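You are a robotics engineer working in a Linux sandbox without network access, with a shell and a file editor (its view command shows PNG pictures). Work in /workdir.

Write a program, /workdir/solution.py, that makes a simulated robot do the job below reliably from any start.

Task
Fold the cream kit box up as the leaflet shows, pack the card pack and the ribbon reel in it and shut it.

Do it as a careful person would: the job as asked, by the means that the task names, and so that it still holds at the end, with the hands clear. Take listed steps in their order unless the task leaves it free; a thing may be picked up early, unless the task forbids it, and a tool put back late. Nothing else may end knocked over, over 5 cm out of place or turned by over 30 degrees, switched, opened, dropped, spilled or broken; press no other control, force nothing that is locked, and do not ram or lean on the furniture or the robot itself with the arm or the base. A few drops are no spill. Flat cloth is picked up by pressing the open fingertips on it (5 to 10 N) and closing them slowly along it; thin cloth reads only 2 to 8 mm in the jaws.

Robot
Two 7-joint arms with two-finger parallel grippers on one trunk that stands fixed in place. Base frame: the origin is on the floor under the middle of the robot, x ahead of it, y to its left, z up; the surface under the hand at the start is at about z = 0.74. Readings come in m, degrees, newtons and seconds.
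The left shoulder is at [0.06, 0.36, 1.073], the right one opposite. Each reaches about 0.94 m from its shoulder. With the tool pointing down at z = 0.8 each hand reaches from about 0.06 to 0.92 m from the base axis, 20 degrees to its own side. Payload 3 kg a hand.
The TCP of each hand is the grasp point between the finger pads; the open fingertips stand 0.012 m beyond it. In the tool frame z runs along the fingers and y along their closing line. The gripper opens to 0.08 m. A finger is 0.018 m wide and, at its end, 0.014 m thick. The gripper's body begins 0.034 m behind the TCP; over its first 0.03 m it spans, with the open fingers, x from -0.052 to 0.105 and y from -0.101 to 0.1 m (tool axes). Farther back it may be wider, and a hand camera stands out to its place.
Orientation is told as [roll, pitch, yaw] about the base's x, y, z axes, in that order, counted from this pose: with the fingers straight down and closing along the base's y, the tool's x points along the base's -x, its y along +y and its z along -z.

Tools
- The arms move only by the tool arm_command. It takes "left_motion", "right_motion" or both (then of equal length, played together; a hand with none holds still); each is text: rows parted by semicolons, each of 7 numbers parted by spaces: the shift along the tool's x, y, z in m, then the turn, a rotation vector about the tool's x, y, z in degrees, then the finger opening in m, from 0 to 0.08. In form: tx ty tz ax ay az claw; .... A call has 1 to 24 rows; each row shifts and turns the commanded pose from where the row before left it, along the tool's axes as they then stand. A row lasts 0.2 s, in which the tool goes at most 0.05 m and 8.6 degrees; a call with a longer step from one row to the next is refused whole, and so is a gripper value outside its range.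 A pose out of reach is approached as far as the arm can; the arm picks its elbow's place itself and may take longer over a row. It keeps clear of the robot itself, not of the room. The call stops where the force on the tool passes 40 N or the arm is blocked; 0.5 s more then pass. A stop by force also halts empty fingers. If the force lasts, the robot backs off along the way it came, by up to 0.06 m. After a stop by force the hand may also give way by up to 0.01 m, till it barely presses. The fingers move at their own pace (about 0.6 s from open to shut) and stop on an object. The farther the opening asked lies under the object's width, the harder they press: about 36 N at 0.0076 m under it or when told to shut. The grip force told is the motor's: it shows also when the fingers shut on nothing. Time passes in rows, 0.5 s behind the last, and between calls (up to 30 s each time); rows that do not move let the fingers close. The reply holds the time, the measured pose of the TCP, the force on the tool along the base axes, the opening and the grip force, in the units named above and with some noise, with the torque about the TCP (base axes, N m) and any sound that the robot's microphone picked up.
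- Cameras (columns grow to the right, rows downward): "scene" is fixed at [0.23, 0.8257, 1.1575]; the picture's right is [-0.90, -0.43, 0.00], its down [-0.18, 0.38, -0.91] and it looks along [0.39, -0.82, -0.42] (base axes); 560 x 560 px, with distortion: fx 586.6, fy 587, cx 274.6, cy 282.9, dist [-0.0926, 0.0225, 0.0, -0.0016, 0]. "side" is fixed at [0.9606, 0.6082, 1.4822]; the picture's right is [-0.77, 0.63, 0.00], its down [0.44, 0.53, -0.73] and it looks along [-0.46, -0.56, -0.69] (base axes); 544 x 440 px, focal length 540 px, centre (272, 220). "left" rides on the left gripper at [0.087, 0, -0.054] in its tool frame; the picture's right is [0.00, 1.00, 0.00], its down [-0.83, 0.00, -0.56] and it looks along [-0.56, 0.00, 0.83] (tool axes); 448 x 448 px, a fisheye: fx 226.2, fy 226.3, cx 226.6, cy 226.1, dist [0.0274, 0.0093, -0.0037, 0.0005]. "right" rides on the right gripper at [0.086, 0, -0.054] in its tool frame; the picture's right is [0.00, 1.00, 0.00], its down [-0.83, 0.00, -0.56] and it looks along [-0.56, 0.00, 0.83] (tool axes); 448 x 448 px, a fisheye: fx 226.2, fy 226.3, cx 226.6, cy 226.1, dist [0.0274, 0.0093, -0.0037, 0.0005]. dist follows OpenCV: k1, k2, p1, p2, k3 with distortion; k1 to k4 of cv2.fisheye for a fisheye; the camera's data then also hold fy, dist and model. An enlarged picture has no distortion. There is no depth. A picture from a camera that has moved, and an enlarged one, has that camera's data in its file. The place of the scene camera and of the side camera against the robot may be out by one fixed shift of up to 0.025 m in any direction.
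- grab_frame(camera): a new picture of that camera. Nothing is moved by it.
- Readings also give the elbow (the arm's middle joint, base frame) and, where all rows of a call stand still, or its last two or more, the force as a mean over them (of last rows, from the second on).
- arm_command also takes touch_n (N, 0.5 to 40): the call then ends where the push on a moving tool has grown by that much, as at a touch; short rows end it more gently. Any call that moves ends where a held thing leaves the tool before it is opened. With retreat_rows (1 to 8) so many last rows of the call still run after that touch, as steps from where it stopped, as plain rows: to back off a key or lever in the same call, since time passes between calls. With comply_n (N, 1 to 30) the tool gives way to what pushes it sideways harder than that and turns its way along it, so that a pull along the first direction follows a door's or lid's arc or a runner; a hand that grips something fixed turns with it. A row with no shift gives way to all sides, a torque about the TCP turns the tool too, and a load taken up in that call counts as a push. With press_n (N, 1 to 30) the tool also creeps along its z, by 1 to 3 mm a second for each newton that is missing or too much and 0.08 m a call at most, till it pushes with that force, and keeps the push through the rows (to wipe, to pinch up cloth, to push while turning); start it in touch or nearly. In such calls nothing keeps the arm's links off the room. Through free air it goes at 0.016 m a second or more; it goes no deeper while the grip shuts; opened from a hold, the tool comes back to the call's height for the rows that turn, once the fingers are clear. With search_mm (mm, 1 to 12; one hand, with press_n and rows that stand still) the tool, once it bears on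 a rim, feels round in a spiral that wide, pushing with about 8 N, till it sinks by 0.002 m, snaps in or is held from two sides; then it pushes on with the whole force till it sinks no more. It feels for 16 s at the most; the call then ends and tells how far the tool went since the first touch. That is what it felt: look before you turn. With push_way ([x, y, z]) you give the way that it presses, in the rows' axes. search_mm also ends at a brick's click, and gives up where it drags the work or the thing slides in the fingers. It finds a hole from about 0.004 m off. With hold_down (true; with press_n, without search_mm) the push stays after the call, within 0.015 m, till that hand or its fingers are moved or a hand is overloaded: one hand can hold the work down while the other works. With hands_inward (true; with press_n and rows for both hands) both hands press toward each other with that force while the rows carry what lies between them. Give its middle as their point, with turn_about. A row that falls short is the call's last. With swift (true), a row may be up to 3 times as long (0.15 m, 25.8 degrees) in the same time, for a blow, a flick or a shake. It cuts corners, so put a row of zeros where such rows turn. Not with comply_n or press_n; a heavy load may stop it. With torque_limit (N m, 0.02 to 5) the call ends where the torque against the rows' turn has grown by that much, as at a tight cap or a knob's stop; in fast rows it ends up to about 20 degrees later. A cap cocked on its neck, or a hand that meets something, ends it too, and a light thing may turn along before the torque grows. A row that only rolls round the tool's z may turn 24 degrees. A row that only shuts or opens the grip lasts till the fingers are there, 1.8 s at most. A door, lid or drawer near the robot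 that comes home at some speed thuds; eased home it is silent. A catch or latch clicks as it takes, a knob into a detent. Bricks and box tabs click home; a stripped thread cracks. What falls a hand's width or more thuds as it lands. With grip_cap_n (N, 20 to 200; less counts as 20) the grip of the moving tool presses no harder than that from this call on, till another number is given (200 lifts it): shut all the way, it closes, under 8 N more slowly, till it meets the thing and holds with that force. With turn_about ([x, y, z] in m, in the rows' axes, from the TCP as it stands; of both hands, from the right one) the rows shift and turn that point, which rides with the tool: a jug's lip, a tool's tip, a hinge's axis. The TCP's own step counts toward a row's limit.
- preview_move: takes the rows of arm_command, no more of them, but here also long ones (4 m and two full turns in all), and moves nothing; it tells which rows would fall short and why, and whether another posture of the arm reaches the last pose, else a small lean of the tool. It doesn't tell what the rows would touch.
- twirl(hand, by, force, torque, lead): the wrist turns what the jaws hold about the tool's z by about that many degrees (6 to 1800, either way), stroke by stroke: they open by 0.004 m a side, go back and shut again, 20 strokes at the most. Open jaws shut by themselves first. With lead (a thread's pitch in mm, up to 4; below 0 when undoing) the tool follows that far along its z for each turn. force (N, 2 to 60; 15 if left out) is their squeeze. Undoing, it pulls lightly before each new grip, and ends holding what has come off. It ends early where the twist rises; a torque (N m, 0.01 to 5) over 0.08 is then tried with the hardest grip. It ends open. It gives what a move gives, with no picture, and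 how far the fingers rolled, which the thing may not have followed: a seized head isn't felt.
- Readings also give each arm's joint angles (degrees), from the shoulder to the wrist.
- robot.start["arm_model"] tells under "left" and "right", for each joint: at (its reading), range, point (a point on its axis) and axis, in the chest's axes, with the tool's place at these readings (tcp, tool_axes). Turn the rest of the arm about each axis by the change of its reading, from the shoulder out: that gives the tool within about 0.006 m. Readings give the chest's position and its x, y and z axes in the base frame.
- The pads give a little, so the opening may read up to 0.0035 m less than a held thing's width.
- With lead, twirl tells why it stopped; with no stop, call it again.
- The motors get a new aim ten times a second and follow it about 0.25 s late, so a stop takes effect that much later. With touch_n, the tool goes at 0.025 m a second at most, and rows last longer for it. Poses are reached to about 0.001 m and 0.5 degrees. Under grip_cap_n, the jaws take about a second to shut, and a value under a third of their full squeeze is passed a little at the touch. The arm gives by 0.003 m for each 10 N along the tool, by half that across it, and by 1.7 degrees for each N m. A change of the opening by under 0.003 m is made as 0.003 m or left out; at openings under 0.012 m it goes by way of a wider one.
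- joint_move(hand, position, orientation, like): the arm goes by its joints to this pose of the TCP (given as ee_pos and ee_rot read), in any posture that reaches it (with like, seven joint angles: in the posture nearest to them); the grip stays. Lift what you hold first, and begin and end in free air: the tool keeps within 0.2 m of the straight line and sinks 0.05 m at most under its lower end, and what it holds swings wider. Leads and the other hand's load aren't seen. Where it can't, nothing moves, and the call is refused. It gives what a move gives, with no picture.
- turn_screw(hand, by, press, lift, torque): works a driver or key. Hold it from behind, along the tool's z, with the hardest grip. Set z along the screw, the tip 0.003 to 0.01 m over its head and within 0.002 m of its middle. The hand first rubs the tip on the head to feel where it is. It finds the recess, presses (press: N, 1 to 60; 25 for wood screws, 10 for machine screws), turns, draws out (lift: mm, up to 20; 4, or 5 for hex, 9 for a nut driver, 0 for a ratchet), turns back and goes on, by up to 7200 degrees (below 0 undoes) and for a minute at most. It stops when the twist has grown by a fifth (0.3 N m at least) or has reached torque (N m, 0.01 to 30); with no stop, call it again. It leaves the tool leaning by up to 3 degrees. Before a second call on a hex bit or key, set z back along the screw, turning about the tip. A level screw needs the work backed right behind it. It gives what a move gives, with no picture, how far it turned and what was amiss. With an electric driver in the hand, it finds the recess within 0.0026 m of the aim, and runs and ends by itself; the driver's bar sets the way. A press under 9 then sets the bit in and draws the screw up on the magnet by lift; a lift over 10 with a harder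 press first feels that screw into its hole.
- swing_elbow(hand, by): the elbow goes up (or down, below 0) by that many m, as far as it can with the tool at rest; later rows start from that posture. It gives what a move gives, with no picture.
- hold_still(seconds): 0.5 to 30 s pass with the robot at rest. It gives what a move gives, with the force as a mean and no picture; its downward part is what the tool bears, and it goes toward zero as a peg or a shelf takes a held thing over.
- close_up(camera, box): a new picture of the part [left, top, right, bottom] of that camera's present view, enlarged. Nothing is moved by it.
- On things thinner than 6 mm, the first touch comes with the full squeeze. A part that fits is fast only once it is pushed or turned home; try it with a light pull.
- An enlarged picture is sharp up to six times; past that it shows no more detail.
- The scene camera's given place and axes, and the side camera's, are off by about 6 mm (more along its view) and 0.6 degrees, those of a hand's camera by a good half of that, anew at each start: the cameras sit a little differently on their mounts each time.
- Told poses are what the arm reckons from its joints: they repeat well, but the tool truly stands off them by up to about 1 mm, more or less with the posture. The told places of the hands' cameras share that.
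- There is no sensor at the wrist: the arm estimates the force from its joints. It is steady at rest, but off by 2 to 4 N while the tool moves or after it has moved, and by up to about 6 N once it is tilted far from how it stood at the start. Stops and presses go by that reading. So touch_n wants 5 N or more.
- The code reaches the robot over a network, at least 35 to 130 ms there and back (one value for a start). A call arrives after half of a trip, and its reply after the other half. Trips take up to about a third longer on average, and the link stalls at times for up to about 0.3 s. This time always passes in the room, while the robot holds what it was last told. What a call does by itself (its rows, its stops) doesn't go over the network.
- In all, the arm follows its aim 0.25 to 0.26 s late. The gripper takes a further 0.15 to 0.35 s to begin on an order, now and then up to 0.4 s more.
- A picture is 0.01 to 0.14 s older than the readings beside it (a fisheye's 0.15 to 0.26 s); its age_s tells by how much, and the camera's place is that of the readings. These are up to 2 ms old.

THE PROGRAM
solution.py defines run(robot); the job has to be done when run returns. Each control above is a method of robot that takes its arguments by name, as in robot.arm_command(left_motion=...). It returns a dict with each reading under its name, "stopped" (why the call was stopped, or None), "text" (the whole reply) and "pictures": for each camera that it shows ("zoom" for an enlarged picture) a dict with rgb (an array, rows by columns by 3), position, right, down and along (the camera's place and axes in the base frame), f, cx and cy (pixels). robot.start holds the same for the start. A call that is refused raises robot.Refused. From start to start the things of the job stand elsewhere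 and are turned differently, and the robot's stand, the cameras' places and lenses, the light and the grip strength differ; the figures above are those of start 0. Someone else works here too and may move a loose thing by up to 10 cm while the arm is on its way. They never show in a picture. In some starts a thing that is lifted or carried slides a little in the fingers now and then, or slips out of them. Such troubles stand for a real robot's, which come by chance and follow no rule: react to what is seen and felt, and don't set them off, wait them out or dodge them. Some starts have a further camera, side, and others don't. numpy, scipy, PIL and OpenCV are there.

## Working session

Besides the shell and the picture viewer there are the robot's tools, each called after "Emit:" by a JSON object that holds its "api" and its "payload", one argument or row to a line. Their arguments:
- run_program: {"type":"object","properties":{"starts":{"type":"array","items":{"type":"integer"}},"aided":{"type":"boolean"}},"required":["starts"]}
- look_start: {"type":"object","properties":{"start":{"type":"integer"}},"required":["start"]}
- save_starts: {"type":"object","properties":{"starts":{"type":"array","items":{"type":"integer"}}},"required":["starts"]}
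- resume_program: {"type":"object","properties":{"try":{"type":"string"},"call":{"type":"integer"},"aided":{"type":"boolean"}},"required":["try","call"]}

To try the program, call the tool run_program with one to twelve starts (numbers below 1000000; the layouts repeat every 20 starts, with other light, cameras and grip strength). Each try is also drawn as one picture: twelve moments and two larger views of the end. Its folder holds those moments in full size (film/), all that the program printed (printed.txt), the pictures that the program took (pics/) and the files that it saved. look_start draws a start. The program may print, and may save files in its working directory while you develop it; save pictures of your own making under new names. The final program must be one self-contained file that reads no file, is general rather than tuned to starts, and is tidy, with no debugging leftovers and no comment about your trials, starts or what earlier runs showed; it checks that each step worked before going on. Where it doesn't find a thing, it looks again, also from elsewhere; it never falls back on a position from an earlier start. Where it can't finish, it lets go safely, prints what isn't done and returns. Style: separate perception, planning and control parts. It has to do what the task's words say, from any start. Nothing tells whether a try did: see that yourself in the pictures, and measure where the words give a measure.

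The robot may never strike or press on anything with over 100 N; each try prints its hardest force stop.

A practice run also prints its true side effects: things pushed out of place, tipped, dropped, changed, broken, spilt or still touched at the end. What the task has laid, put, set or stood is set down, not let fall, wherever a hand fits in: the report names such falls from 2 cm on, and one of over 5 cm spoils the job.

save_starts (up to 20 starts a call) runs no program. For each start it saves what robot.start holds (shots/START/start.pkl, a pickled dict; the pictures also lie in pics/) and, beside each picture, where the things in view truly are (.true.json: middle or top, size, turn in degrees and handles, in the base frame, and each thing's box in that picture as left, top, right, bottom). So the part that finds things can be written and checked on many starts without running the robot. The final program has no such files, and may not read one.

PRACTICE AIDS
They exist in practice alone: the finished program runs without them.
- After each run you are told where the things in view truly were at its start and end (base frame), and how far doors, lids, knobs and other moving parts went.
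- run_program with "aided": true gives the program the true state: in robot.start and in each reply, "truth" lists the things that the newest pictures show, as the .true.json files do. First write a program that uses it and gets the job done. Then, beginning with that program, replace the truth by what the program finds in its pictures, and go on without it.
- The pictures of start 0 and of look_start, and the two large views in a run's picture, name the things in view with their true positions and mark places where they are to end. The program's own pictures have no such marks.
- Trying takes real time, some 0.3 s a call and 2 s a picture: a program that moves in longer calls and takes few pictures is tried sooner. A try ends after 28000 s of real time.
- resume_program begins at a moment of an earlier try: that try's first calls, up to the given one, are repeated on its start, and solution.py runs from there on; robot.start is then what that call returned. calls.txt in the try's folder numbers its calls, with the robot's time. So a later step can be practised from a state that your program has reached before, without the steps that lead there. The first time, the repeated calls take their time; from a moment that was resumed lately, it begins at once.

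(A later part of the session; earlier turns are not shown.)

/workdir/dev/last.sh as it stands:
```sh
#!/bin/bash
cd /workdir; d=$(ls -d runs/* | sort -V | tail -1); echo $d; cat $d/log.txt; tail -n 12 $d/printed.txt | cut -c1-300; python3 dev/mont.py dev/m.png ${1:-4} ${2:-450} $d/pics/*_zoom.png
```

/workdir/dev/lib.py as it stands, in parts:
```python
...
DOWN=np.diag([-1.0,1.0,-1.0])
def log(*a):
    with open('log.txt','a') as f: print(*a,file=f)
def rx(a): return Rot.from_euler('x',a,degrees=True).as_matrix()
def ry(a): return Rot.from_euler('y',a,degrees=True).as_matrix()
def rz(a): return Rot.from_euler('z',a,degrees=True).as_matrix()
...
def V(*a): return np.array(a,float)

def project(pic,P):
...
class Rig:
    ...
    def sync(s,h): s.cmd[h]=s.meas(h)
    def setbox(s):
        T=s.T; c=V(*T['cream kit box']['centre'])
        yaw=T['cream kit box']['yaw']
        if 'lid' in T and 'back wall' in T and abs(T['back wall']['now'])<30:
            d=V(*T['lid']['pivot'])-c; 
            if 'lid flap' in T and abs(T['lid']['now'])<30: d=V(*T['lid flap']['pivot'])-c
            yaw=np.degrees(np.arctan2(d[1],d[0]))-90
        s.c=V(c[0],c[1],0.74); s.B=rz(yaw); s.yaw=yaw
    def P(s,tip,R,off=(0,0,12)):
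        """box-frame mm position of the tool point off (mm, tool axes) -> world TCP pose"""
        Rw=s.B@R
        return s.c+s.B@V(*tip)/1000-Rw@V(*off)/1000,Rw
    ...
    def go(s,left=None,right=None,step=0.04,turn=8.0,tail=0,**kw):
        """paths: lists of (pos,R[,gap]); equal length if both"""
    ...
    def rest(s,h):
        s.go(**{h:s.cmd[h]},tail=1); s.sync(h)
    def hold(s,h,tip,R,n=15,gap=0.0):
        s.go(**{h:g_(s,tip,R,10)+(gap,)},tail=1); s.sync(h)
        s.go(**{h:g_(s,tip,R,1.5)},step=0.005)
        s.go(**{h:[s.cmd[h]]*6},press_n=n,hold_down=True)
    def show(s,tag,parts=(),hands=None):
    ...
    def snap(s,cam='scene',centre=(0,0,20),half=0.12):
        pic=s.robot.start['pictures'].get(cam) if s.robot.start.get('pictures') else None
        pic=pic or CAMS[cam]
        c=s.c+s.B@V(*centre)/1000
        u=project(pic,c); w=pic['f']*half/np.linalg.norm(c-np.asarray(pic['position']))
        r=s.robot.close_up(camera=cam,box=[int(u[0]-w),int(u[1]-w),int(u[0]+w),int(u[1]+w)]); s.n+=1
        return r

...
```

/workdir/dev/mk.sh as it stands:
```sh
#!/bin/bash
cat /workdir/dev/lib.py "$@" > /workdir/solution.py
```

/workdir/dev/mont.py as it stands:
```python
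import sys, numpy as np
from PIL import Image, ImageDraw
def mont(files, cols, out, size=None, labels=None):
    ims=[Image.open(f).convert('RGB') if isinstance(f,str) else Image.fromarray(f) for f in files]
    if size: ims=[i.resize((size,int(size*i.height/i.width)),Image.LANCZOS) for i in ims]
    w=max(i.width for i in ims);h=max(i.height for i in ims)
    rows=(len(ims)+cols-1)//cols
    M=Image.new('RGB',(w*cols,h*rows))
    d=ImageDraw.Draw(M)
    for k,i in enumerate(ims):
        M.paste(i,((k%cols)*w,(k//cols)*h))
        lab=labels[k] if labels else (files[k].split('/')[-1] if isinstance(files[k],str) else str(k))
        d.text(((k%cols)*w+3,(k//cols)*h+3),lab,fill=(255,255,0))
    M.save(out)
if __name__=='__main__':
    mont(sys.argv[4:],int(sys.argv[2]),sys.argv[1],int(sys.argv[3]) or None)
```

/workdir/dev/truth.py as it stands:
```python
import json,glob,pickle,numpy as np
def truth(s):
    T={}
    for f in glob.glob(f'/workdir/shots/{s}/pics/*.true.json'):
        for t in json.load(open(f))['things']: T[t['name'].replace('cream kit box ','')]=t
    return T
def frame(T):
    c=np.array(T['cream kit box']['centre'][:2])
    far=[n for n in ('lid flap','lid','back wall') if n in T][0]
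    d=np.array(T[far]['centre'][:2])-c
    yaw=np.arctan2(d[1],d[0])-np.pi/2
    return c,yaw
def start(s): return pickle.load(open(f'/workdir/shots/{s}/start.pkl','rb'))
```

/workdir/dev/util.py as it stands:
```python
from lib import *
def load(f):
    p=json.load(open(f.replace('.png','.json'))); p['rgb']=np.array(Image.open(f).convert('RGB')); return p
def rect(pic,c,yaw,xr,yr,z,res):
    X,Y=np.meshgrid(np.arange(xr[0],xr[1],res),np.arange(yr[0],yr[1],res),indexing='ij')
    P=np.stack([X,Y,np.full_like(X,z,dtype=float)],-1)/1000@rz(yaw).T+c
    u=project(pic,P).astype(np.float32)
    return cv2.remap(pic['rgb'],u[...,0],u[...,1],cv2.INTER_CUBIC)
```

View /workdir/dev/m.png

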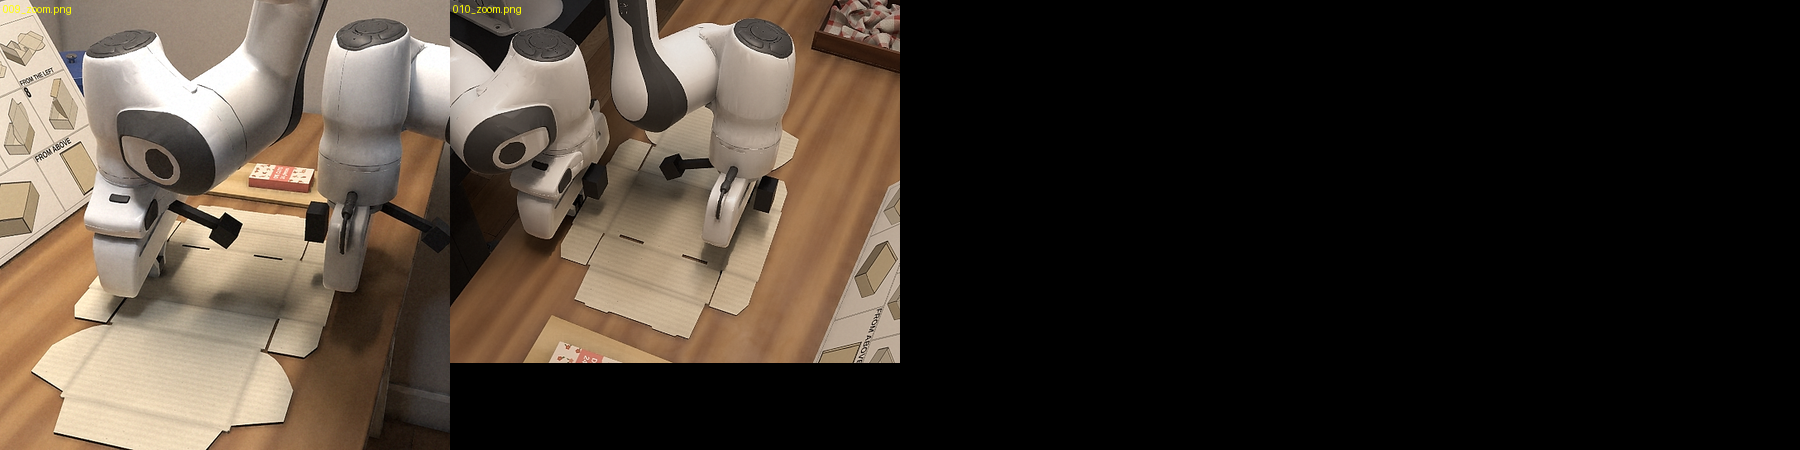

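```bash
cd /workdir; cat > dev/e3.py <<'E'
def run(robot):
    g=Rig(robot); g.setbox()
    RL=rx(-12)@DOWN
    g.go(left=g.P((75,10,120),RL)+(0.0,),right=g.P((-170,-150,150),DOWN)+(0.0,))
    g.hold('left',(75,10,6),RL,25); g.show('hold'); g.setbox()
    for name,RR,off,gap,N in (('side',DOWN,(-9,0,12),0.0,10),('pad',ry(4)@rz(-90)@DOWN,(0,-20,12),0.04,10)):
        def pad(x,z): return g.P((x,-35,z),RR,off)+(gap,)
        if name=='pad':
            g.go(right=g.P((-170,-80,80),DOWN)); g.go(right=g.P((-170,-80,80),RR)+(gap,)); g.setbox()
            log(RR@V(*off))
        g.go(right=pad(-146,20),tail=1); g.sync('right')
        g.go(right=pad(-143,0.3),step=0.01,tail=2); g.show('down',['left side'])
        for x in (-140,-139,-138,-137,-136,-135):
            g.go(right=pad(x,0.3),step=0.001,tail=2); g.show(f'in{x}',['left side'])
        for k in range(1,7):
            th=np.arcsin(k*2.5/53)
            g.go(right=pad(-135+53*(1-np.cos(th))+0.3*k,0.3+k*2.5),step=0.001,tail=2); g.show(f'up{k}',['left side','back wall'])
        g.snap('scene',(-120,-35,20),0.08)
        g.go(right=pad(-150,25),step=0.01,tail=1); g.sync('right'); g.show('rel',['left side'])
        if g.T['left side']['now']>8: break
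    RR,off,gap=DOWN,(-9,0,12),0.0
    g.go(right=g.P((-170,-80,80),RR)+(0.0,))
    if g.T['left side']['now']<8: return
    g.go(left=g.P((75,10,20),RL)); g.go(left=g.P((70,110,20),RL)); g.hold('left',(70,110,6),RL,15)
    for x in (-120,-105,-90,-75,-60,-45):
        g.go(right=[pad(-150,1),pad(-133,1),pad(-120,20),pad(x,30)],step=0.01,tail=2); g.show(f'x{x}',['left side'])
        if x==-90: g.snap('scene',(-90,-45,30),0.12)
        g.go(right=pad(-150,30),step=0.01,tail=2); g.show('rel',['left side'])
    robot.hold_still(seconds=20); g.rest('right'); g.show('+20s',['left side'])
    g.snap('scene',(0,0,20),0.2)
E
dev/mk.sh dev/e3.py
```

```text
(no output)
```

Emit:
{"api": "run_program", "payload": {
  "starts": [16],
  "aided": true
}}

```text
start 16: the program ran to its end; ended at 33 s after 25 calls; force stops 0; side effects: kitbox is still touched; picture: runs/007_start16/film.png
truly, at the start (base frame, m): cream kit box middle [0.537, 0.017, 0.741], turned 4.0 degrees; card pack middle [0.539, -0.259, 0.756], turned -85.0 degrees; cream kit box inside top [0.536, 0.019, 0.743], turned 4.0 degrees; ribbon reel middle [0.669, -0.255, 0.756], turned -88.0 degrees; cream kit box right back ear middle [0.643, 0.117, 0.741], turned to 0.0 degrees (shut 90.0, open 0.0); cream kit box right lid wing middle [0.625, 0.208, 0.741], turned to 0.0 degrees (shut 90.0, open 0.0); cream kit box right side middle [0.649, 0.025, 0.741], turned to -0.0 degrees (shut 90.0, open 0.0); cream kit box back wall middle [0.53, 0.11, 0.741], turned to -0.0 degrees (shut 90.0, open 0.0); cream kit box lid middle [0.524, 0.198, 0.741], turned to -0.0 degrees (shut 90.0, open 0.0); leaflet middle [0.888, -0.013, 0.873], turned -93.0 degrees; cream kit box right front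 ear middle [0.656, -0.067, 0.741], turned to -0.0 degrees (shut 90.0, open 0.0); cream kit box lid flap middle [0.519, 0.281, 0.741], turned to 0.0 degrees (shut 90.0, open 0.0); goods board middle [0.609, -0.257, 0.744], turned -88.0 degrees; cream kit box left back ear middle [0.417, 0.102, 0.741], turned to 0.0 degrees (shut 90.0, open 0.0); cream kit box front wall middle [0.543, -0.076, 0.741], turned to -0.0 degrees (shut 90.0, open 0.0); cream kit box left lid wing middle [0.423, 0.194, 0.741], turned to 0.0 degrees (shut 90.0, open 0.0)
truly, at the end (base frame, m): cream kit box middle [0.541, 0.015, 0.741], turned 4.0 degrees; card pack middle [0.539, -0.259, 0.756], turned -85.0 degrees; cream kit box inside top [0.541, 0.016, 0.743], turned 4.0 degrees; ribbon reel middle [0.669, -0.255, 0.756], turned -88.0 degrees; cream kit box right side middle [0.654, 0.023, 0.742], turned to 0.1 degrees (shut 90.0, open 0.0); cream kit box left side middle [0.428, 0.006, 0.742], turned to 1.1 degrees (shut 90.0, open 0.0); cream kit box left front ear middle [0.435, -0.086, 0.742], turned to -0.0 degrees (shut 90.0, open 0.0); cream kit box right back ear middle [0.647, 0.115, 0.742], turned to 0.1 degrees (shut 90.0, open 0.0); cream kit box back wall middle [0.534, 0.108, 0.741], turned to 0.1 degrees (shut 90.0, open 0.0); cream kit box right front ear middle [0.66, -0.069, 0.742], turned to -0.0 degrees (shut 90.0, open 0.0); cream kit box front wall middle [0.548, -0.078, 0.742], turned to -0.0 degrees (shut 90.0, open 0.0); cream kit box left back ear middle [0.421, 0.099, 0.742], turned to 0.0 degrees (shut 90.0, open 0.0); cream kit box wall top middle [0.55, -0.108, 0.742], turned to -0.0 degrees (shut 90.0, open 0.0); cream kit box right lid wing middle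 [0.629, 0.206, 0.742], turned to 0.0 degrees (shut 90.0, open 0.0); cream kit box inner wall middle [0.552, -0.138, 0.742], turned to -0.0 degrees (shut 90.0, open 0.0); cream kit box lid middle [0.528, 0.195, 0.742], turned to -0.1 degrees (shut 90.0, open 0.0)
truly, parts that move: cream kit box right back ear turns from 90 (shut) to 0 (open) degrees: 0 at the start, 0 to 0.1 on the way, 0.1 at the end; cream kit box right lid wing turns from 90 (shut) to 0 (open) degrees: 0 at the start, 0 to 0 on the way, 0 at the end; cream kit box right side turns from 90 (shut) to 0 (open) degrees: -0 at the start, -0 to 0.1 on the way, 0.1 at the end; cream kit box back wall turns from 90 (shut) to 0 (open) degrees: -0 at the start, -0 to 0.1 on the way, 0.1 at the end; cream kit box lid turns from 90 (shut) to 0 (open) degrees: -0 at the start, -0.1 to -0 on the way, -0.1 at the end; cream kit box right front ear turns from 90 (shut) to 0 (open) degrees: -0 at the start, -0 to -0 on the way, -0 at the end; cream kit box lid flap turns from 90 (shut) to 0 (open) degrees: 0 at the start, 0 to 0 on the way, 0 at the end; cream kit box left back ear turns from 90 (shut) to 0 (open) degrees: 0 at the start, 0 to 0 on the way, 0 at the end
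```

```bash
/workdir/dev/last.sh
```

```text
runs/007_start16
hold       #4 t=6 L [76.1  7.6  3.4] e[0. 0. 0.] F[-7.8  8.2 23.6] box[ 1 -1  1] y4 t0
down       #6 t=9 R [-152.   -34.2    0.1] e[-0.   0.7 -0.2] F[-0.8 -1.5  2.3] box[1 0 1] y4 t0 | left side=-0.0
in-140     #7 t=11 R [-148.9  -34.3   -0.1] e[ 0.1  0.6 -0.4] F[-1.8 -0.2  0.5] box[1 0 1] y4 t0 | left side=-0.0
in-139     #8 t=12 R [-148.4  -34.     0.1] e[-0.4  1.  -0.2] F[-1.5 -1.2  1.6] box[1 0 1] y4 t0 | left side=-0.0
in-138     #9 t=13 R [-147.5  -34.7    0.5] e[-0.5  0.2  0.2] F[-3.5 -1.4  0.8] box[1 0 1] y4 t0 | left side=0.0
in-137     #10 t=14 R [-147.   -34.8    0.4] e[-1.   0.2  0.1] F[-5.4 -2.   0.8] box[ 1 -1  1] y4 t0 | left side=-0.0
in-136     #11 t=16 R [-146.8  -34.6    0.3] e[-1.8  0.3  0. ] F[-5.4 -2.8  0.9] box[ 1 -1  1] y4 t0 | left side=-0.0
in-135     #12 t=17 R [-146.2  -34.8    0.3] e[-2.2  0.2  0. ] F[-8.2 -2.9  1.1] box[ 2 -1  1] y4 t0 | left side=-0.0
up1        #13 t=18 R [-145.9  -35.     2.2] e[-2.2 -0.  -0.6] F[-7.3 -1.5  0.3] box[ 2 -1  1] y4 t0 | left side=2.0 | back wall=0.1
up2        #14 t=20 R [-145.6  -34.1    4.5] e[-2.4  0.9 -0.8] F[-9.1 -0.7 -0.1] box[ 3 -1  1] y4 t0 | left side=3.2 | back wall=0.1
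up3        #15 t=21 R [-142.4  -34.1    7.7] e[ 0.2  0.8 -0.1] F[-1.6 -2.2 -1.1] box[ 3 -1  1] y4 t0 | left side=1.2 | back wall=0.1
up4        #16 t=23 R [-141.8  -34.7   10. ] e[ 0.1  0.3 -0.3] F[-0.1 -1.8  0.7] box[ 3 -1  1] y4 t0 | left side=1.2 | back wall=0.1
up5        #17 t=24 R [-140.8  -34.1   12.1] e[ 0.2  0.8 -0.7] F[-0.1 -0.6  0.5] box[ 3 -1  1] y4 t0 | left side=1.2 | back wall=0.1
up6        #18 t=26 R [-140.3  -34.8   14.9] e[-0.2  0.2 -0.4] F[-0.1 -1.   0.2] box[ 3 -1  1] y4 t0 | left side=1.2 | back wall=0.1
rel        #20 t=28 R [-158.7  -34.7   24.4] e[0. 0. 0.] F[ 0.7 -2.   0.7] box[ 3 -1  1] y4 t0 | left side=1.2
[-20.8  -0.  -10.6]
   !  out of reach, approached as far as the arm can: row 3 (row 3: the arm would meet the other arm; short by 0.016 m and 0.0 degrees)
ABORT None [20.7, 43.7, 9.4, 108.1, 8.9, 22.0, 23.1] [59.1, 24.2, -14.4, 137.5, 21.3, 23.5, 111.0]
abort      #23 t=33 L [74.7  7.3  3.2] e[ 2.3 -1.5 -0.2] F[-2.4  4.3 23.2] R [-134.3  -42.2   29.4] e[-8.3 -7.2 10.8] F[-1.2 -2.6  1.5] box[0 0 1] y4 t0
```

```bash
cd /workdir/dev; cat > model.py <<'E'
from util import *
import truth as TR
S0=TR.start(16); AM=S0['arm_model']; CH=V(0,0,1.073)
def fk(h,q,AM=AM):
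    m=AM[h]; R=np.eye(3); t=np.zeros(3); Ts=[]; ax=[]; pt=[]
    for i in range(7):
        a=V(*m['axis'][i]); a/=np.linalg.norm(a); p=V(*m['point'][i])
        ax.append(R@a); pt.append(R@p+t+CH)
        Ri=Rot.from_rotvec(a*np.radians(q[i]-m['at'][i])).as_matrix()
        t=t+R@(p-Ri@p); R=R@Ri
    return R@V(*m['tcp'])+t+CH, R@np.array(m['tool_axes']).T, np.array(pt), np.array(ax)
def ik(h,q,p,R,it=60):
    q=np.array(q,float); lo,hi=np.array(AM[h]['range']).T
    for _ in range(it):
        c,C,pt,ax=fk(h,q)
        e=np.r_[p-c,0.3*Rot.from_matrix(R@C.T).as_rotvec()]
        if np.linalg.norm(e)<1e-4: break
        e*=min(1,0.04/np.linalg.norm(e))
        J=np.vstack([np.cross(ax,c-pt).T,0.3*ax.T])
        q=np.clip(q+np.degrees(J.T@np.linalg.solve(J@J.T+1e-5*np.eye(6),e)),lo,hi)
    return q,np.linalg.norm(e)
def caps(h,q):
    c,C,pt,ax=fk(h,q); sg=1 if h=='right' else -1
    w=pt[4]; f=ax[4]*sg; a6=ax[5]; z=C[:,2]; j7=c-z*0.207
    o=np.cross(f,a6)
    return [('upper',pt[1],pt[2],0.06),('elbow',pt[3]-ax[3]*0.06,pt[3]+ax[3]*0.06,0.06),
      ('fore',w-f*0.31,w-f*0.21,0.06),('fore2',w-f*0.2-a6*0.08,w-f*0.0-a6*0.085,0.03),
      ('w6',w-a6*0.07,w+a6*0.01,0.052),('w6b',w,j7,0.045),('l7',j7-z*0.02,j7+z*0.06,0.046)]
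def segd(a,b,c,d):
    t=np.linspace(0,1,25)[:,None]; A=a+(b-a)*t; B=c+(d-c)*t
    return np.linalg.norm(A[:,None]-B[None],axis=2).min()
def armdist(ql,qr):
    return sorted((round(1000*(segd(a[1],a[2],b[1],b[2])-a[3]-b[3])),a[0],b[0]) for a in caps('left',ql) for b in caps('right',qr))[:2]
def boxc(x,y,z): return np.array([[a,b,c] for a in x for b in y for c in z],float)
CAMR=np.array([[-0.83,0,-0.56],[0,1,0],[-0.56,0,0.83]])
def hand_parts(gap):
    g=gap*500
    P={'bar':np.vstack([boxc((-20,20),(-95,95),(-34,)),boxc((-28,28),(-101,101),(-45,-90))]),
       'block':boxc((-52,-32),(-20,20),(-84,-44)),
       'cam':boxc((-13,13),(-13,13),(-26,0))@CAMR+V(87,0,-54),
       'pilot':boxc((-40,40),(0,95),(-135,-100))}
    for s in (1,-1):
        P['f%d'%s]=np.vstack([boxc((-9,9),(s*g,s*(g+14)),(12,-6)),boxc((-10,10),(s*(g+12),s*(g+26)),(-34,))])
    return P
def overlay(pic,h,q,gap,im,pose=None):
    c,C,_,_=fk(h,q)
    if pose: c,C=pose
    for n,p in hand_parts(gap).items():
        u=project(pic,p/1000@C.T+c)
        cv2.polylines(im,[cv2.convexHull((u*16).astype(np.int32))],True,(0,255,0),1,cv2.LINE_AA,4)
    if q is not None:
      sp=np.random.default_rng(0).normal(size=(400,3)); sp/=np.linalg.norm(sp,axis=1)[:,None]
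      for n,a,b,r in caps(h,q):
        P=np.vstack([a+sp*r,b+sp*r])
        if ((P-pic['position'])@pic['along']).min()<0.1: continue
        cv2.polylines(im,[cv2.convexHull((project(pic,P)*16).astype(np.int32))],True,(255,0,0),1,cv2.LINE_AA,4)
E
python3 - <<'E'
from model import *
from mont import mont
ql=[20.7, 43.7, 9.4, 108.1, 8.9, 22.0, 23.1];qr=[59.1, 24.2, -14.4, 137.5, 21.3, 23.5, 111.0]
print(armdist(ql,qr))
import glob
ims=[]
for f in sorted(glob.glob('../runs/007_start16/pics/*zoom.png'))[-2:]:
    p=load(f); im=cv2.resize(p['rgb'],None,fx=1.7,fy=1.7,interpolation=cv2.INTER_CUBIC)
    for k in ('f','cx','cy'): p[k]*=1.7
    overlay(p,'left',ql,0,im); overlay(p,'right',qr,0.04,im); ims.append(im)
mont(ims,2,'m.png')
E
```

```text
[(9, 'w6', 'l7'), (12, 'w6', 'w6b')]
```

View /workdir/dev/m.png

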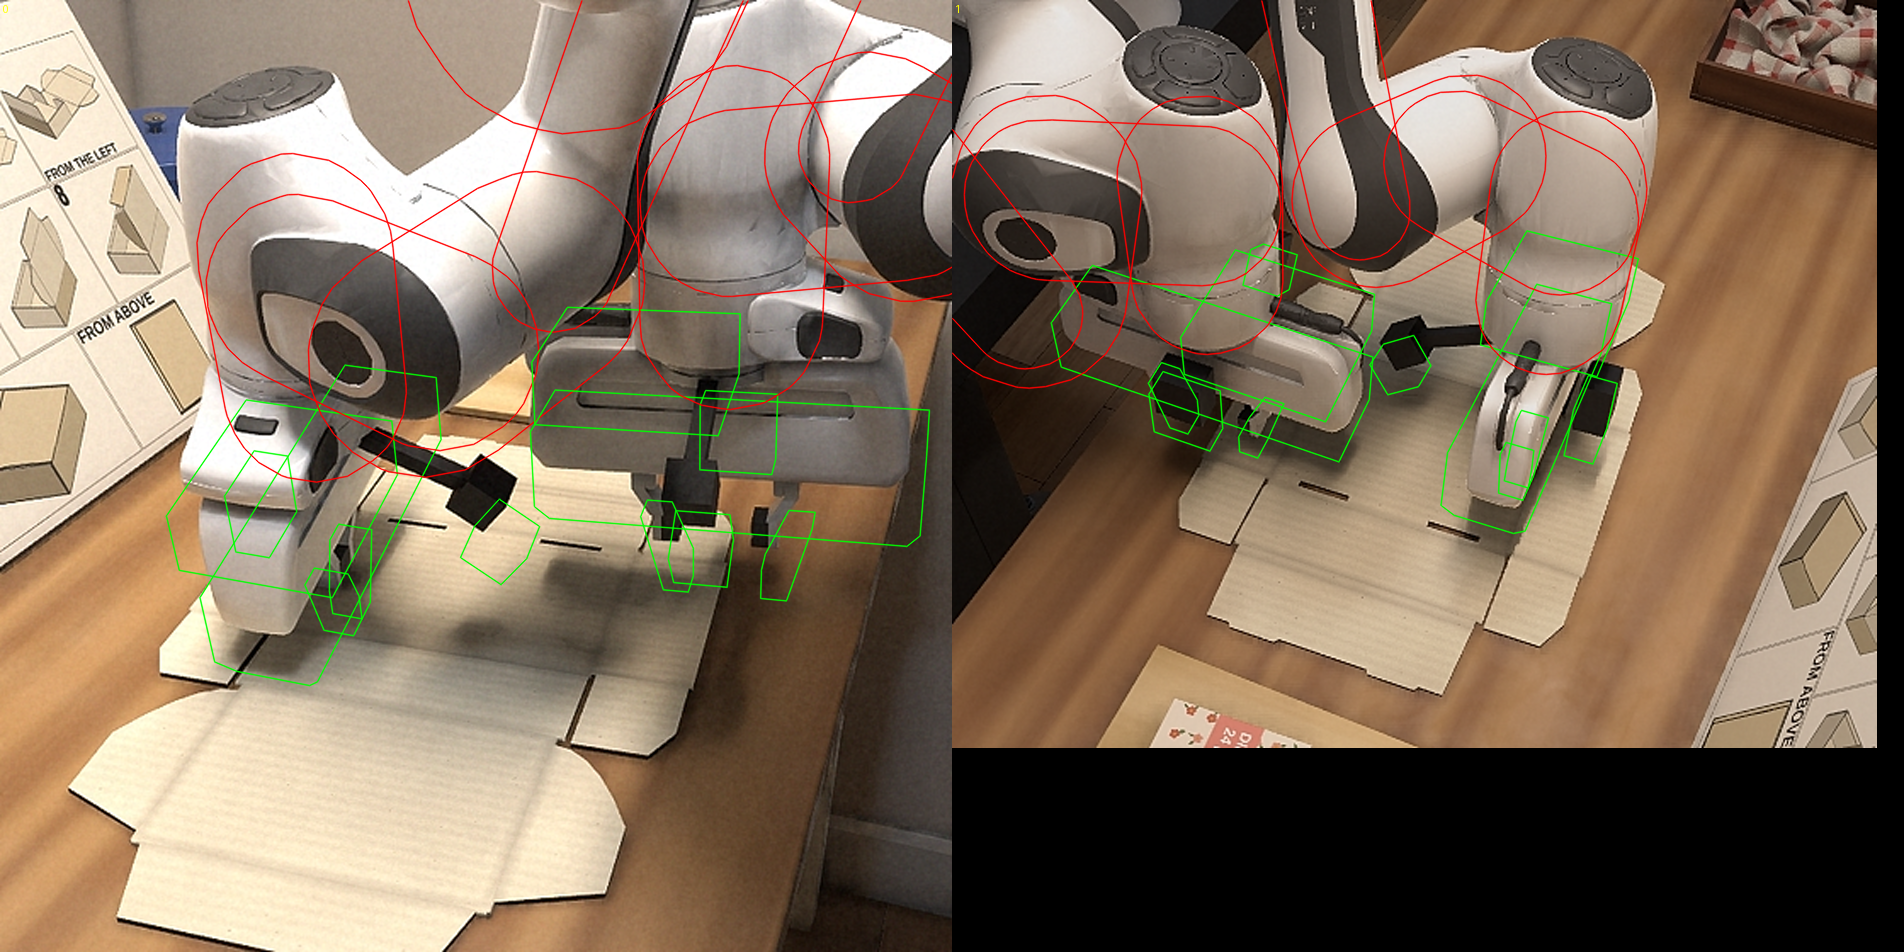

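```bash
cd /workdir; python3 - <<'E'
s=open('dev/model.py').read()
s=s.replace("a6=ax[5];","a6=-sg*ax[5];").replace("j7-z*0.02,j7+z*0.06","j7-z*0.035,j7+z*0.06").replace("(0,95),(-135","(0,95),(-135")
s=s.replace("('w6',w-a6*0.07,w+a6*0.01,0.052)","('w6',w-a6*0.065,w+a6*0.01,0.052)")
open('dev/model.py','w').write(s)
E
cd dev; python3 -c "
from model import *
print(armdist([20.7, 43.7, 9.4, 108.1, 8.9, 22.0, 23.1],[59.1, 24.2, -14.4, 137.5, 21.3, 23.5, 111.0]))"; cd ..
cat > dev/e4.py <<'E'
def run(robot):
    g=Rig(robot); g.setbox()
    RL=rx(-20)@rz(90)@DOWN
    g.go(left=g.P((-100,110,120),RL)+(0.0,),right=g.P((-110,-120,150),DOWN)+(0.08,))
    g.hold('left',(-100,110,6),RL,25); g.show('hold'); g.setbox()
    RR=rx(4)@DOWN; off=(0,-40,12); part='left front ear'
    def pad(y,z): return g.P((-108,y,z),RR,off)+(0.08,)
    g.go(right=pad(-130,20),tail=1); g.sync('right')
    g.go(right=pad(-127,0.6),step=0.01,tail=2); g.show('down',[part])
    for y in (-123,-121.5,-120):
        g.go(right=pad(y,0.6),step=0.001,tail=2); g.show(f'in{y}',[part])
    for k in range(1,8):
        th=np.arcsin(k*2.5/60)
        g.go(right=pad(-120+60*(1-np.cos(th))+0.2*k,0.6+k*2.5),step=0.001,tail=2); g.show(f'up{k}',[part,'left side'])
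        if k==2: g.snap('side',(-108,-120,10),0.05)
    g.snap('side',(-108,-100,20),0.08)
    g.go(right=pad(-130,18),step=0.01,tail=1); g.sync('right'); g.show('rel',[part])
    if g.T[part]['now']<6: return
    for y,z in ((-105,20),(-90,25),(-75,30),(-63,30),(-50,25),(-40,25)):
        g.go(right=[pad(-127,1),pad(-119,1),pad(-113,14),pad(y,z)],step=0.01,tail=2); g.show(f'y{y}',[part,'left side'])
        g.go(right=pad(-127,z),step=0.01,tail=2); g.show('rel',[part,'left side'])
    robot.hold_still(seconds=20); g.rest('right'); g.show('+20s',[part])
    g.snap('side',(0,0,20),0.2)
E
dev/mk.sh dev/e4.py
```

```text
[(14, 'w6', 'l7'), (16, 'fore2', 'l7')]
```

Emit:
{"api": "run_program", "payload": {
  "starts": [16],
  "aided": true
}}

```text
start 16: the program ran to its end; ended at 27 s after 19 calls; force stops 0; side effects: kitbox back is still touched; kitbox left back ear is still touched; picture: runs/008_start16/film.png
truly, at the start (base frame, m): cream kit box middle [0.537, 0.017, 0.741], turned 4.0 degrees; card pack middle [0.539, -0.259, 0.756], turned -85.0 degrees; cream kit box inside top [0.536, 0.019, 0.743], turned 4.0 degrees; ribbon reel middle [0.669, -0.255, 0.756], turned -88.0 degrees; cream kit box right back ear middle [0.643, 0.117, 0.741], turned to 0.0 degrees (shut 90.0, open 0.0); cream kit box right lid wing middle [0.625, 0.208, 0.741], turned to 0.0 degrees (shut 90.0, open 0.0); cream kit box right side middle [0.649, 0.025, 0.741], turned to -0.0 degrees (shut 90.0, open 0.0); cream kit box back wall middle [0.53, 0.11, 0.741], turned to -0.0 degrees (shut 90.0, open 0.0); cream kit box lid middle [0.524, 0.198, 0.741], turned to -0.0 degrees (shut 90.0, open 0.0); leaflet middle [0.888, -0.013, 0.873], turned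 -93.0 degrees; cream kit box right front ear middle [0.656, -0.067, 0.741], turned to -0.0 degrees (shut 90.0, open 0.0); cream kit box lid flap middle [0.519, 0.281, 0.741], turned to 0.0 degrees (shut 90.0, open 0.0); goods board middle [0.609, -0.257, 0.744], turned -88.0 degrees; cream kit box left back ear middle [0.417, 0.102, 0.741], turned to 0.0 degrees (shut 90.0, open 0.0); cream kit box front wall middle [0.543, -0.076, 0.741], turned to -0.0 degrees (shut 90.0, open 0.0); cream kit box left lid wing middle [0.423, 0.194, 0.741], turned to 0.0 degrees (shut 90.0, open 0.0)
truly, at the end (base frame, m): cream kit box middle [0.537, 0.017, 0.741], turned 4.0 degrees; card pack middle [0.539, -0.259, 0.756], turned -85.0 degrees; cream kit box inside top [0.537, 0.019, 0.743], turned 4.0 degrees; ribbon reel middle [0.669, -0.255, 0.756], turned -88.0 degrees; cream kit box left back ear middle [0.418, 0.102, 0.741], turned to -0.2 degrees (shut 90.0, open 0.0); cream kit box left front ear middle [0.43, -0.083, 0.742], turned to 1.6 degrees (shut 90.0, open 0.0); cream kit box left lid wing middle [0.424, 0.194, 0.742], turned to 0.1 degrees (shut 90.0, open 0.0); cream kit box left side middle [0.424, 0.009, 0.742], turned to 0.2 degrees (shut 90.0, open 0.0); cream kit box back wall middle [0.531, 0.11, 0.741], turned to 0.0 degrees (shut 90.0, open 0.0); cream kit box front wall middle [0.543, -0.076, 0.742], turned to -0.0 degrees (shut 90.0, open 0.0); cream kit box wall top middle [0.545, -0.106, 0.742], turned to -0.0 degrees (shut 90.0, open 0.0); cream kit box lid middle [0.525, 0.198, 0.742], turned to 0.0 degrees (shut 90.0, open 0.0); cream kit box inner wall middle [0.547, -0.135, 0.742], turned to -0.0 degrees (shut 90.0, open 0.0); cream kit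 box lid flap middle [0.52, 0.281, 0.742], turned to -0.0 degrees (shut 90.0, open 0.0); cream kit box right lid wing middle [0.627, 0.207, 0.742], turned to -0.0 degrees (shut 90.0, open 0.0); cream kit box right back ear middle [0.644, 0.117, 0.742], turned to 0.0 degrees (shut 90.0, open 0.0)
truly, parts that move: cream kit box right back ear turns from 90 (shut) to 0 (open) degrees: 0 at the start, 0 to 0 on the way, 0 at the end; cream kit box right lid wing turns from 90 (shut) to 0 (open) degrees: 0 at the start, 0 to 0 on the way, -0 at the end; cream kit box right side turns from 90 (shut) to 0 (open) degrees: -0 at the start, -0 to -0 on the way, -0 at the end; cream kit box back wall turns from 90 (shut) to 0 (open) degrees: -0 at the start, -0 to -0 on the way, 0 at the end; cream kit box lid turns from 90 (shut) to 0 (open) degrees: -0 at the start, -0 to 0.1 on the way, 0 at the end; cream kit box right front ear turns from 90 (shut) to 0 (open) degrees: -0 at the start, -0 to -0 on the way, -0 at the end; cream kit box lid flap turns from 90 (shut) to 0 (open) degrees: 0 at the start, 0 to 0 on the way, -0 at the end; cream kit box left back ear turns from 90 (shut) to 0 (open) degrees: 0 at the start, -0.2 to 0 on the way, -0.2 at the end
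```

```bash
/workdir/dev/last.sh
```

```text
runs/008_start16
hold       #4 t=7 L [-99.5 108.8   5.5] e[0. 0. 0.] F[-4.4  6.9 23.3] box[0 0 2] y4 t0
down       #6 t=10 R [-108.   -86.3    3.6] e[0.  0.8 0.2] F[ 1.2  0.4 -0.9] box[0 0 2] y4 t0 | left front ear=-0.0
in-123     #7 t=12 R [-107.5  -82.7    3.9] e[0.5 0.4 0.5] F[-0.6 -2.9  0.6] box[0 0 2] y4 t0 | left front ear=-0.0
in-121.5   #8 t=13 R [-107.8  -82.7    3.5] e[ 0.2 -1.1  0.1] F[-0.5 -5.3  1.3] box[0 0 1] y4 t0 | left front ear=-0.0
in-120     #9 t=14 R [-107.7  -82.7    3.5] e[ 0.3 -2.5  0.1] F[ -0.6 -10.2   0.9] box[0 0 1] y4 t0 | left front ear=-0.0
up1        #10 t=16 R [-107.7  -82.5    5.3] e[ 0.3 -2.6 -0.6] F[-0.2 -9.8  0.5] box[0 0 1] y4 t0 | left front ear=1.9 | left side=0.2
up2        #11 t=18 R [-108.2  -82.2    7.5] e[-0.2 -2.7 -0.9] F[-0.1 -8.3  0.4] box[0 0 1] y4 t0 | left front ear=4.0 | left side=0.2
up3        #13 t=19 R [-107.9  -82.1    9.8] e[ 0.1 -3.  -1.1] F[-0.4 -8.6  0. ] box[0 0 1] y4 t0 | left front ear=6.1 | left side=0.2
up4        #14 t=21 R [-108.2  -81.8   12.7] e[-0.2 -3.3 -0.7] F[-0.  -8.6 -0.2] box[0 0 1] y4 t0 | left front ear=8.9 | left side=0.2
up5        #15 t=22 R [-108.   -81.4   14.5] e[-0.  -3.5 -1.4] F[ -1.3 -11.2   0.6] box[0 0 1] y4 t0 | left front ear=10.9 | left side=0.2
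up6        #16 t=24 R [-107.8  -80.8   17.1] e[ 0.2 -3.7 -1.3] F[  0.7 -13.    0.3] box[0 0 1] y4 t0 | left front ear=13.3 | left side=0.2
up7        #17 t=26 R [-107.8  -79.7   20.6] e[ 0.2 -3.5 -0.3] F[ -0.2 -11.6   1.9] box[0 0 1] y4 t0 | left front ear=16.8 | left side=0.2
rel        #19 t=27 R [-108.3  -89.9   20.5] e[0. 0. 0.] F[0.7 0.5 1.3] box[0 0 1] y4 t0 | left front ear=1.6
```

View /workdir/dev/m.png

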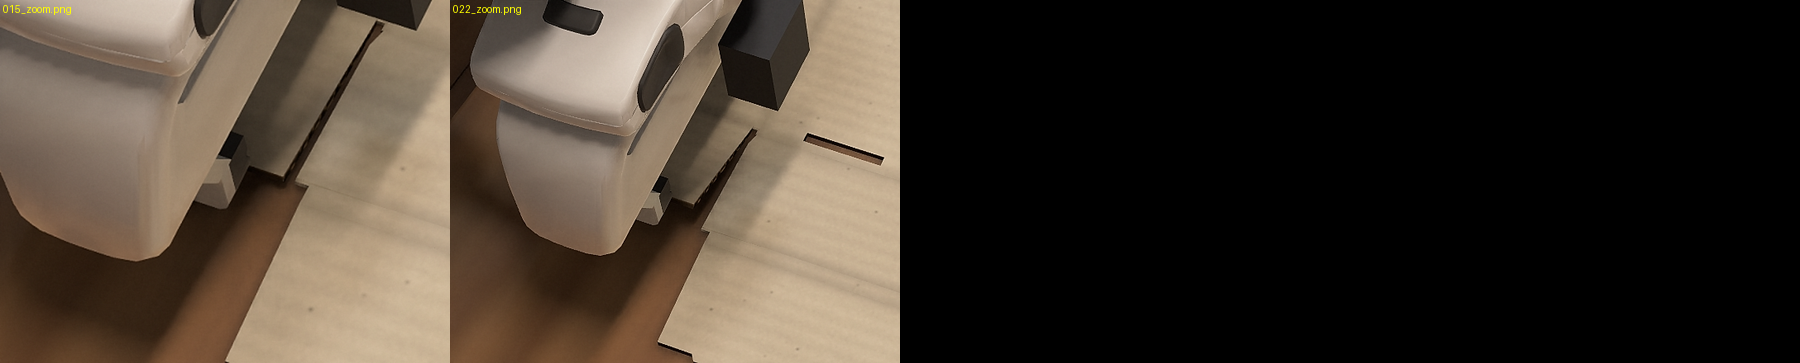

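```bash
cd /workdir; cat > dev/e4.py <<'E'
def run(robot):
    g=Rig(robot); g.setbox()
    RL=rx(-25)@rz(90)@DOWN
    g.go(left=g.P((-100,125,120),RL)+(0.0,),right=g.P((-110,-120,150),DOWN)+(0.08,))
    g.hold('left',(-100,110,6),RL,25); g.show('hold'); g.setbox()
    RR=rx(4)@DOWN; off=(0,-40,12); part='left front ear'
    def pad(y,z): return g.P((-108,y,z),RR,off)+(0.08,)
    def arc(th,r,drop=1.0):
        t=np.radians(th); return pad(-63.5-r*np.cos(t)-1.5*np.sin(t),max(0.6,1.5+r*np.sin(t)-1.5*np.cos(t)-drop))
    g.go(right=pad(-130,20),tail=1); g.sync('right')
    g.go(right=pad(-127,0.6),step=0.01,tail=2); g.show('down',[part])
    g.go(right=arc(0,56.5),step=0.002,tail=1)
    g.go(right=[arc(t,56.5,-0.6+t*0.05) for t in range(2,31,2)],tail=2); g.show('30',[part,'left side'])
    g.go(right=[arc(t,55,1+(t-30)*0.3) for t in range(32,51,3)],tail=2); g.show('50',[part,'left side'])
    g.go(right=pad(-130,35),step=0.01,tail=1); g.sync('right'); g.show('rel',[part])
    low=[pad(-127,0.6),arc(0,56.5)]+[arc(t,56,0) for t in range(4,31,4)]
    for y,z in ((-80,40),(-65,40),(-55,40),(-45,35),(-35,25),(-25,18)):
        g.go(right=low+[pad(-100,30),pad(y,z)],step=0.01,tail=2); g.show(f'y{y}',[part,'left side'])
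        g.go(right=[pad(y-10,z),pad(-127,35)],step=0.01,tail=2); g.show('rel',[part,'left side'])
    robot.hold_still(seconds=20); g.rest('right'); g.show('+20s',[part])
    g.snap('side',(0,0,20),0.2)
E
dev/mk.sh dev/e4.py
```

```text
(no output)
```

Emit:
{"api": "run_program", "payload": {
  "starts": [16],
  "aided": true
}}

```text
start 16: the program ran to its end; ended at 45 s after 19 calls; force stops 1, the hardest at 44 N; side effects: kitbox left front ear is still touched; kitbox left back ear is still touched; picture: runs/009_start16/film.png
truly, at the start (base frame, m): cream kit box middle [0.537, 0.017, 0.741], turned 4.0 degrees; card pack middle [0.539, -0.259, 0.756], turned -85.0 degrees; cream kit box inside top [0.536, 0.019, 0.743], turned 4.0 degrees; ribbon reel middle [0.669, -0.255, 0.756], turned -88.0 degrees; cream kit box right back ear middle [0.643, 0.117, 0.741], turned to 0.0 degrees (shut 90.0, open 0.0); cream kit box right lid wing middle [0.625, 0.208, 0.741], turned to 0.0 degrees (shut 90.0, open 0.0); cream kit box right side middle [0.649, 0.025, 0.741], turned to -0.0 degrees (shut 90.0, open 0.0); cream kit box back wall middle [0.53, 0.11, 0.741], turned to -0.0 degrees (shut 90.0, open 0.0); cream kit box lid middle [0.524, 0.198, 0.741], turned to -0.0 degrees (shut 90.0, open 0.0); leaflet middle [0.888, -0.013, 0.873], turned -93.0 degrees; cream kit box right front ear middle [0.656, -0.067, 0.741], turned to -0.0 degrees (shut 90.0, open 0.0); cream kit box lid flap middle [0.519, 0.281, 0.741], turned to 0.0 degrees (shut 90.0, open 0.0); goods board middle [0.609, -0.257, 0.744], turned -88.0 degrees; cream kit box left back ear middle [0.417, 0.102, 0.741], turned to 0.0 degrees (shut 90.0, open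 0.0); cream kit box front wall middle [0.543, -0.076, 0.741], turned to -0.0 degrees (shut 90.0, open 0.0); cream kit box left lid wing middle [0.423, 0.194, 0.741], turned to 0.0 degrees (shut 90.0, open 0.0)
truly, at the end (base frame, m): cream kit box middle [0.541, 0.041, 0.742], turned 0.0 degrees; card pack middle [0.539, -0.259, 0.756], turned -85.0 degrees; cream kit box inside top [0.541, 0.043, 0.743], turned 0.0 degrees; ribbon reel middle [0.669, -0.255, 0.756], turned -88.0 degrees; cream kit box left back ear middle [0.428, 0.134, 0.742], turned to 0.1 degrees (shut 90.0, open 0.0); cream kit box left front ear middle [0.428, -0.039, 0.765], turned to 54.2 degrees (shut 90.0, open 0.0); cream kit box left side middle [0.428, 0.041, 0.742], turned to 0.0 degrees (shut 90.0, open 0.0); cream kit box left lid wing middle [0.44, 0.225, 0.742], turned to 0.5 degrees (shut 90.0, open 0.0); cream kit box back wall middle [0.541, 0.134, 0.741], turned to 0.1 degrees (shut 90.0, open 0.0); cream kit box front wall middle [0.541, -0.052, 0.742], turned to -0.0 degrees (shut 90.0, open 0.0); cream kit box wall top middle [0.541, -0.082, 0.742], turned to -0.0 degrees (shut 90.0, open 0.0); cream kit box lid middle [0.541, 0.222, 0.741], turned to -0.0 degrees (shut 90.0, open 0.0); cream kit box inner wall middle [0.541, -0.112, 0.742], turned to -0.0 degrees (shut 90.0, open 0.0); cream kit box lid flap middle [0.542, 0.306, 0.741], turned to 0.0 degrees (shut 90.0, open 0.0); cream kit box right back ear middle [0.654, 0.133, 0.742], turned to 1.1 degrees (shut 90.0, open 0.0); cream kit box right front ear middle [0.654, -0.052, 0.742], turned to 0.0 degrees (shut 90.0, open 0.0)
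truly, parts that move: cream kit box right back ear turns from 90 (shut) to 0 (open) degrees: 0 at the start, 0 to 1.4 on the way, 1.1 at the end; cream kit box right lid wing turns from 90 (shut) to 0 (open) degrees: 0 at the start, 0 to 0 on the way, -0 at the end; cream kit box right side turns from 90 (shut) to 0 (open) degrees: -0 at the start, -0 to -0 on the way, -0 at the end; cream kit box back wall turns from 90 (shut) to 0 (open) degrees: -0 at the start, -0 to 0.2 on the way, 0.1 at the end; cream kit box lid turns from 90 (shut) to 0 (open) degrees: -0 at the start, -0 to 0.2 on the way, -0 at the end; cream kit box right front ear turns from 90 (shut) to 0 (open) degrees: -0 at the start, -0 to -0 on the way, 0 at the end; cream kit box lid flap turns from 90 (shut) to 0 (open) degrees: 0 at the start, 0 to 0 on the way, 0 at the end; cream kit box left back ear turns from 90 (shut) to 0 (open) degrees: 0 at the start, -0.2 to 0.1 on the way, 0.1 at the end
```

```bash
/workdir/dev/last.sh
```

```text
runs/009_start16
hold       #4 t=7 L [-99.1 109.2   6.1] e[0. 0. 0.] F[-5.5  8.5 25.9] box[1 0 2] y4 t0
down       #6 t=10 R [-108.5  -86.4    3.6] e[-0.5  0.7  0.2] F[-0.4 -0.2  1. ] box[0 0 2] y4 t0 | left front ear=-0.0
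30         #8 t=16 R [-108.3  -76.6   30.8] e[-0.3 -3.2  0.5] F[-1.  -9.3  2. ] box[-1 -1  2] y4 t0 | left front ear=27.1 | left side=0.2
50         #9 t=18 R [-108.1  -66.5   43.7] e[-0.1 -6.1  5.3] F[ -4.1 -19.2  16.6] box[-1 -1  2] y4 t0 | left front ear=43.6 | left side=0.1
rel        #10 t=20 R [-108.6  -90.3   38.1] e[0. 0. 0.] F[-1.  -0.9  0.8] box[-1 -1  2] y4 t0 | left front ear=17.8
y-80       #11 t=24 R [-107.8  -44.4   39.7] e[ 0.3 -4.3 -3.1] F[ -1.7 -12.9  -5.3] box[ 0 -1  2] y4 t0 | left front ear=68.9 | left side=0.2
rel        #12 t=26 R [-107.5  -86.4   38.2] e[0.5 0.8 0.4] F[-0.6  1.8  0.9] box[ 0 -1  2] y4 t0 | left front ear=32.7 | left side=0.2
y-65       #13 t=31 R [-106.6  -33.1   38.6] e[ 1.4 -8.4 -4.3] F[  1.  -25.2  -3.1] box[2 2 2] y4 t0 | left front ear=75.6 | left side=0.1
rel        #14 t=33 R [-108.   -86.3   38. ] e[0.  0.8 0.2] F[-0.3 -0.6  1. ] box[2 0 2] y4 t0 | left front ear=36.7 | left side=0.2
y-55       #15 t=38 R [-105.6  -27.    39.7] e[  2.5 -12.4  -3.2] F[ -2.1 -38.   -4.5] box[3 4 2] y3 t0 | left front ear=80.0 | left side=0.1
rel        #16 t=40 R [-107.   -86.7   38.5] e[1.  0.4 0.7] F[-0.   0.8  0.4] box[ 1 -1  2] y3 t0 | left front ear=40.2 | left side=0.2
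ABORT stopped in row 21 (right hand): the force on the tool passed its limit at 44 N (the readings are from after the stop) (hand on the other arm); the commanded pose is now the measured one [16.1, 25.2, 13.0, 140.9, 98.9, 22.1, 25.2] [19.4, 26.3, 19.4, 137.8, -7.5, 12.5, 40.3]
abort      #17 t=45 L [-94.9 114.2   8.4] e[5.2 6.4 1.5] F[0.  2.1 0.3] R [-105.5  -26.6   35.1] e[  2.5 -22.4  -2.8] F[ 0.7  0.1 -0.4] box[ 5 23  2] y0 t0
```

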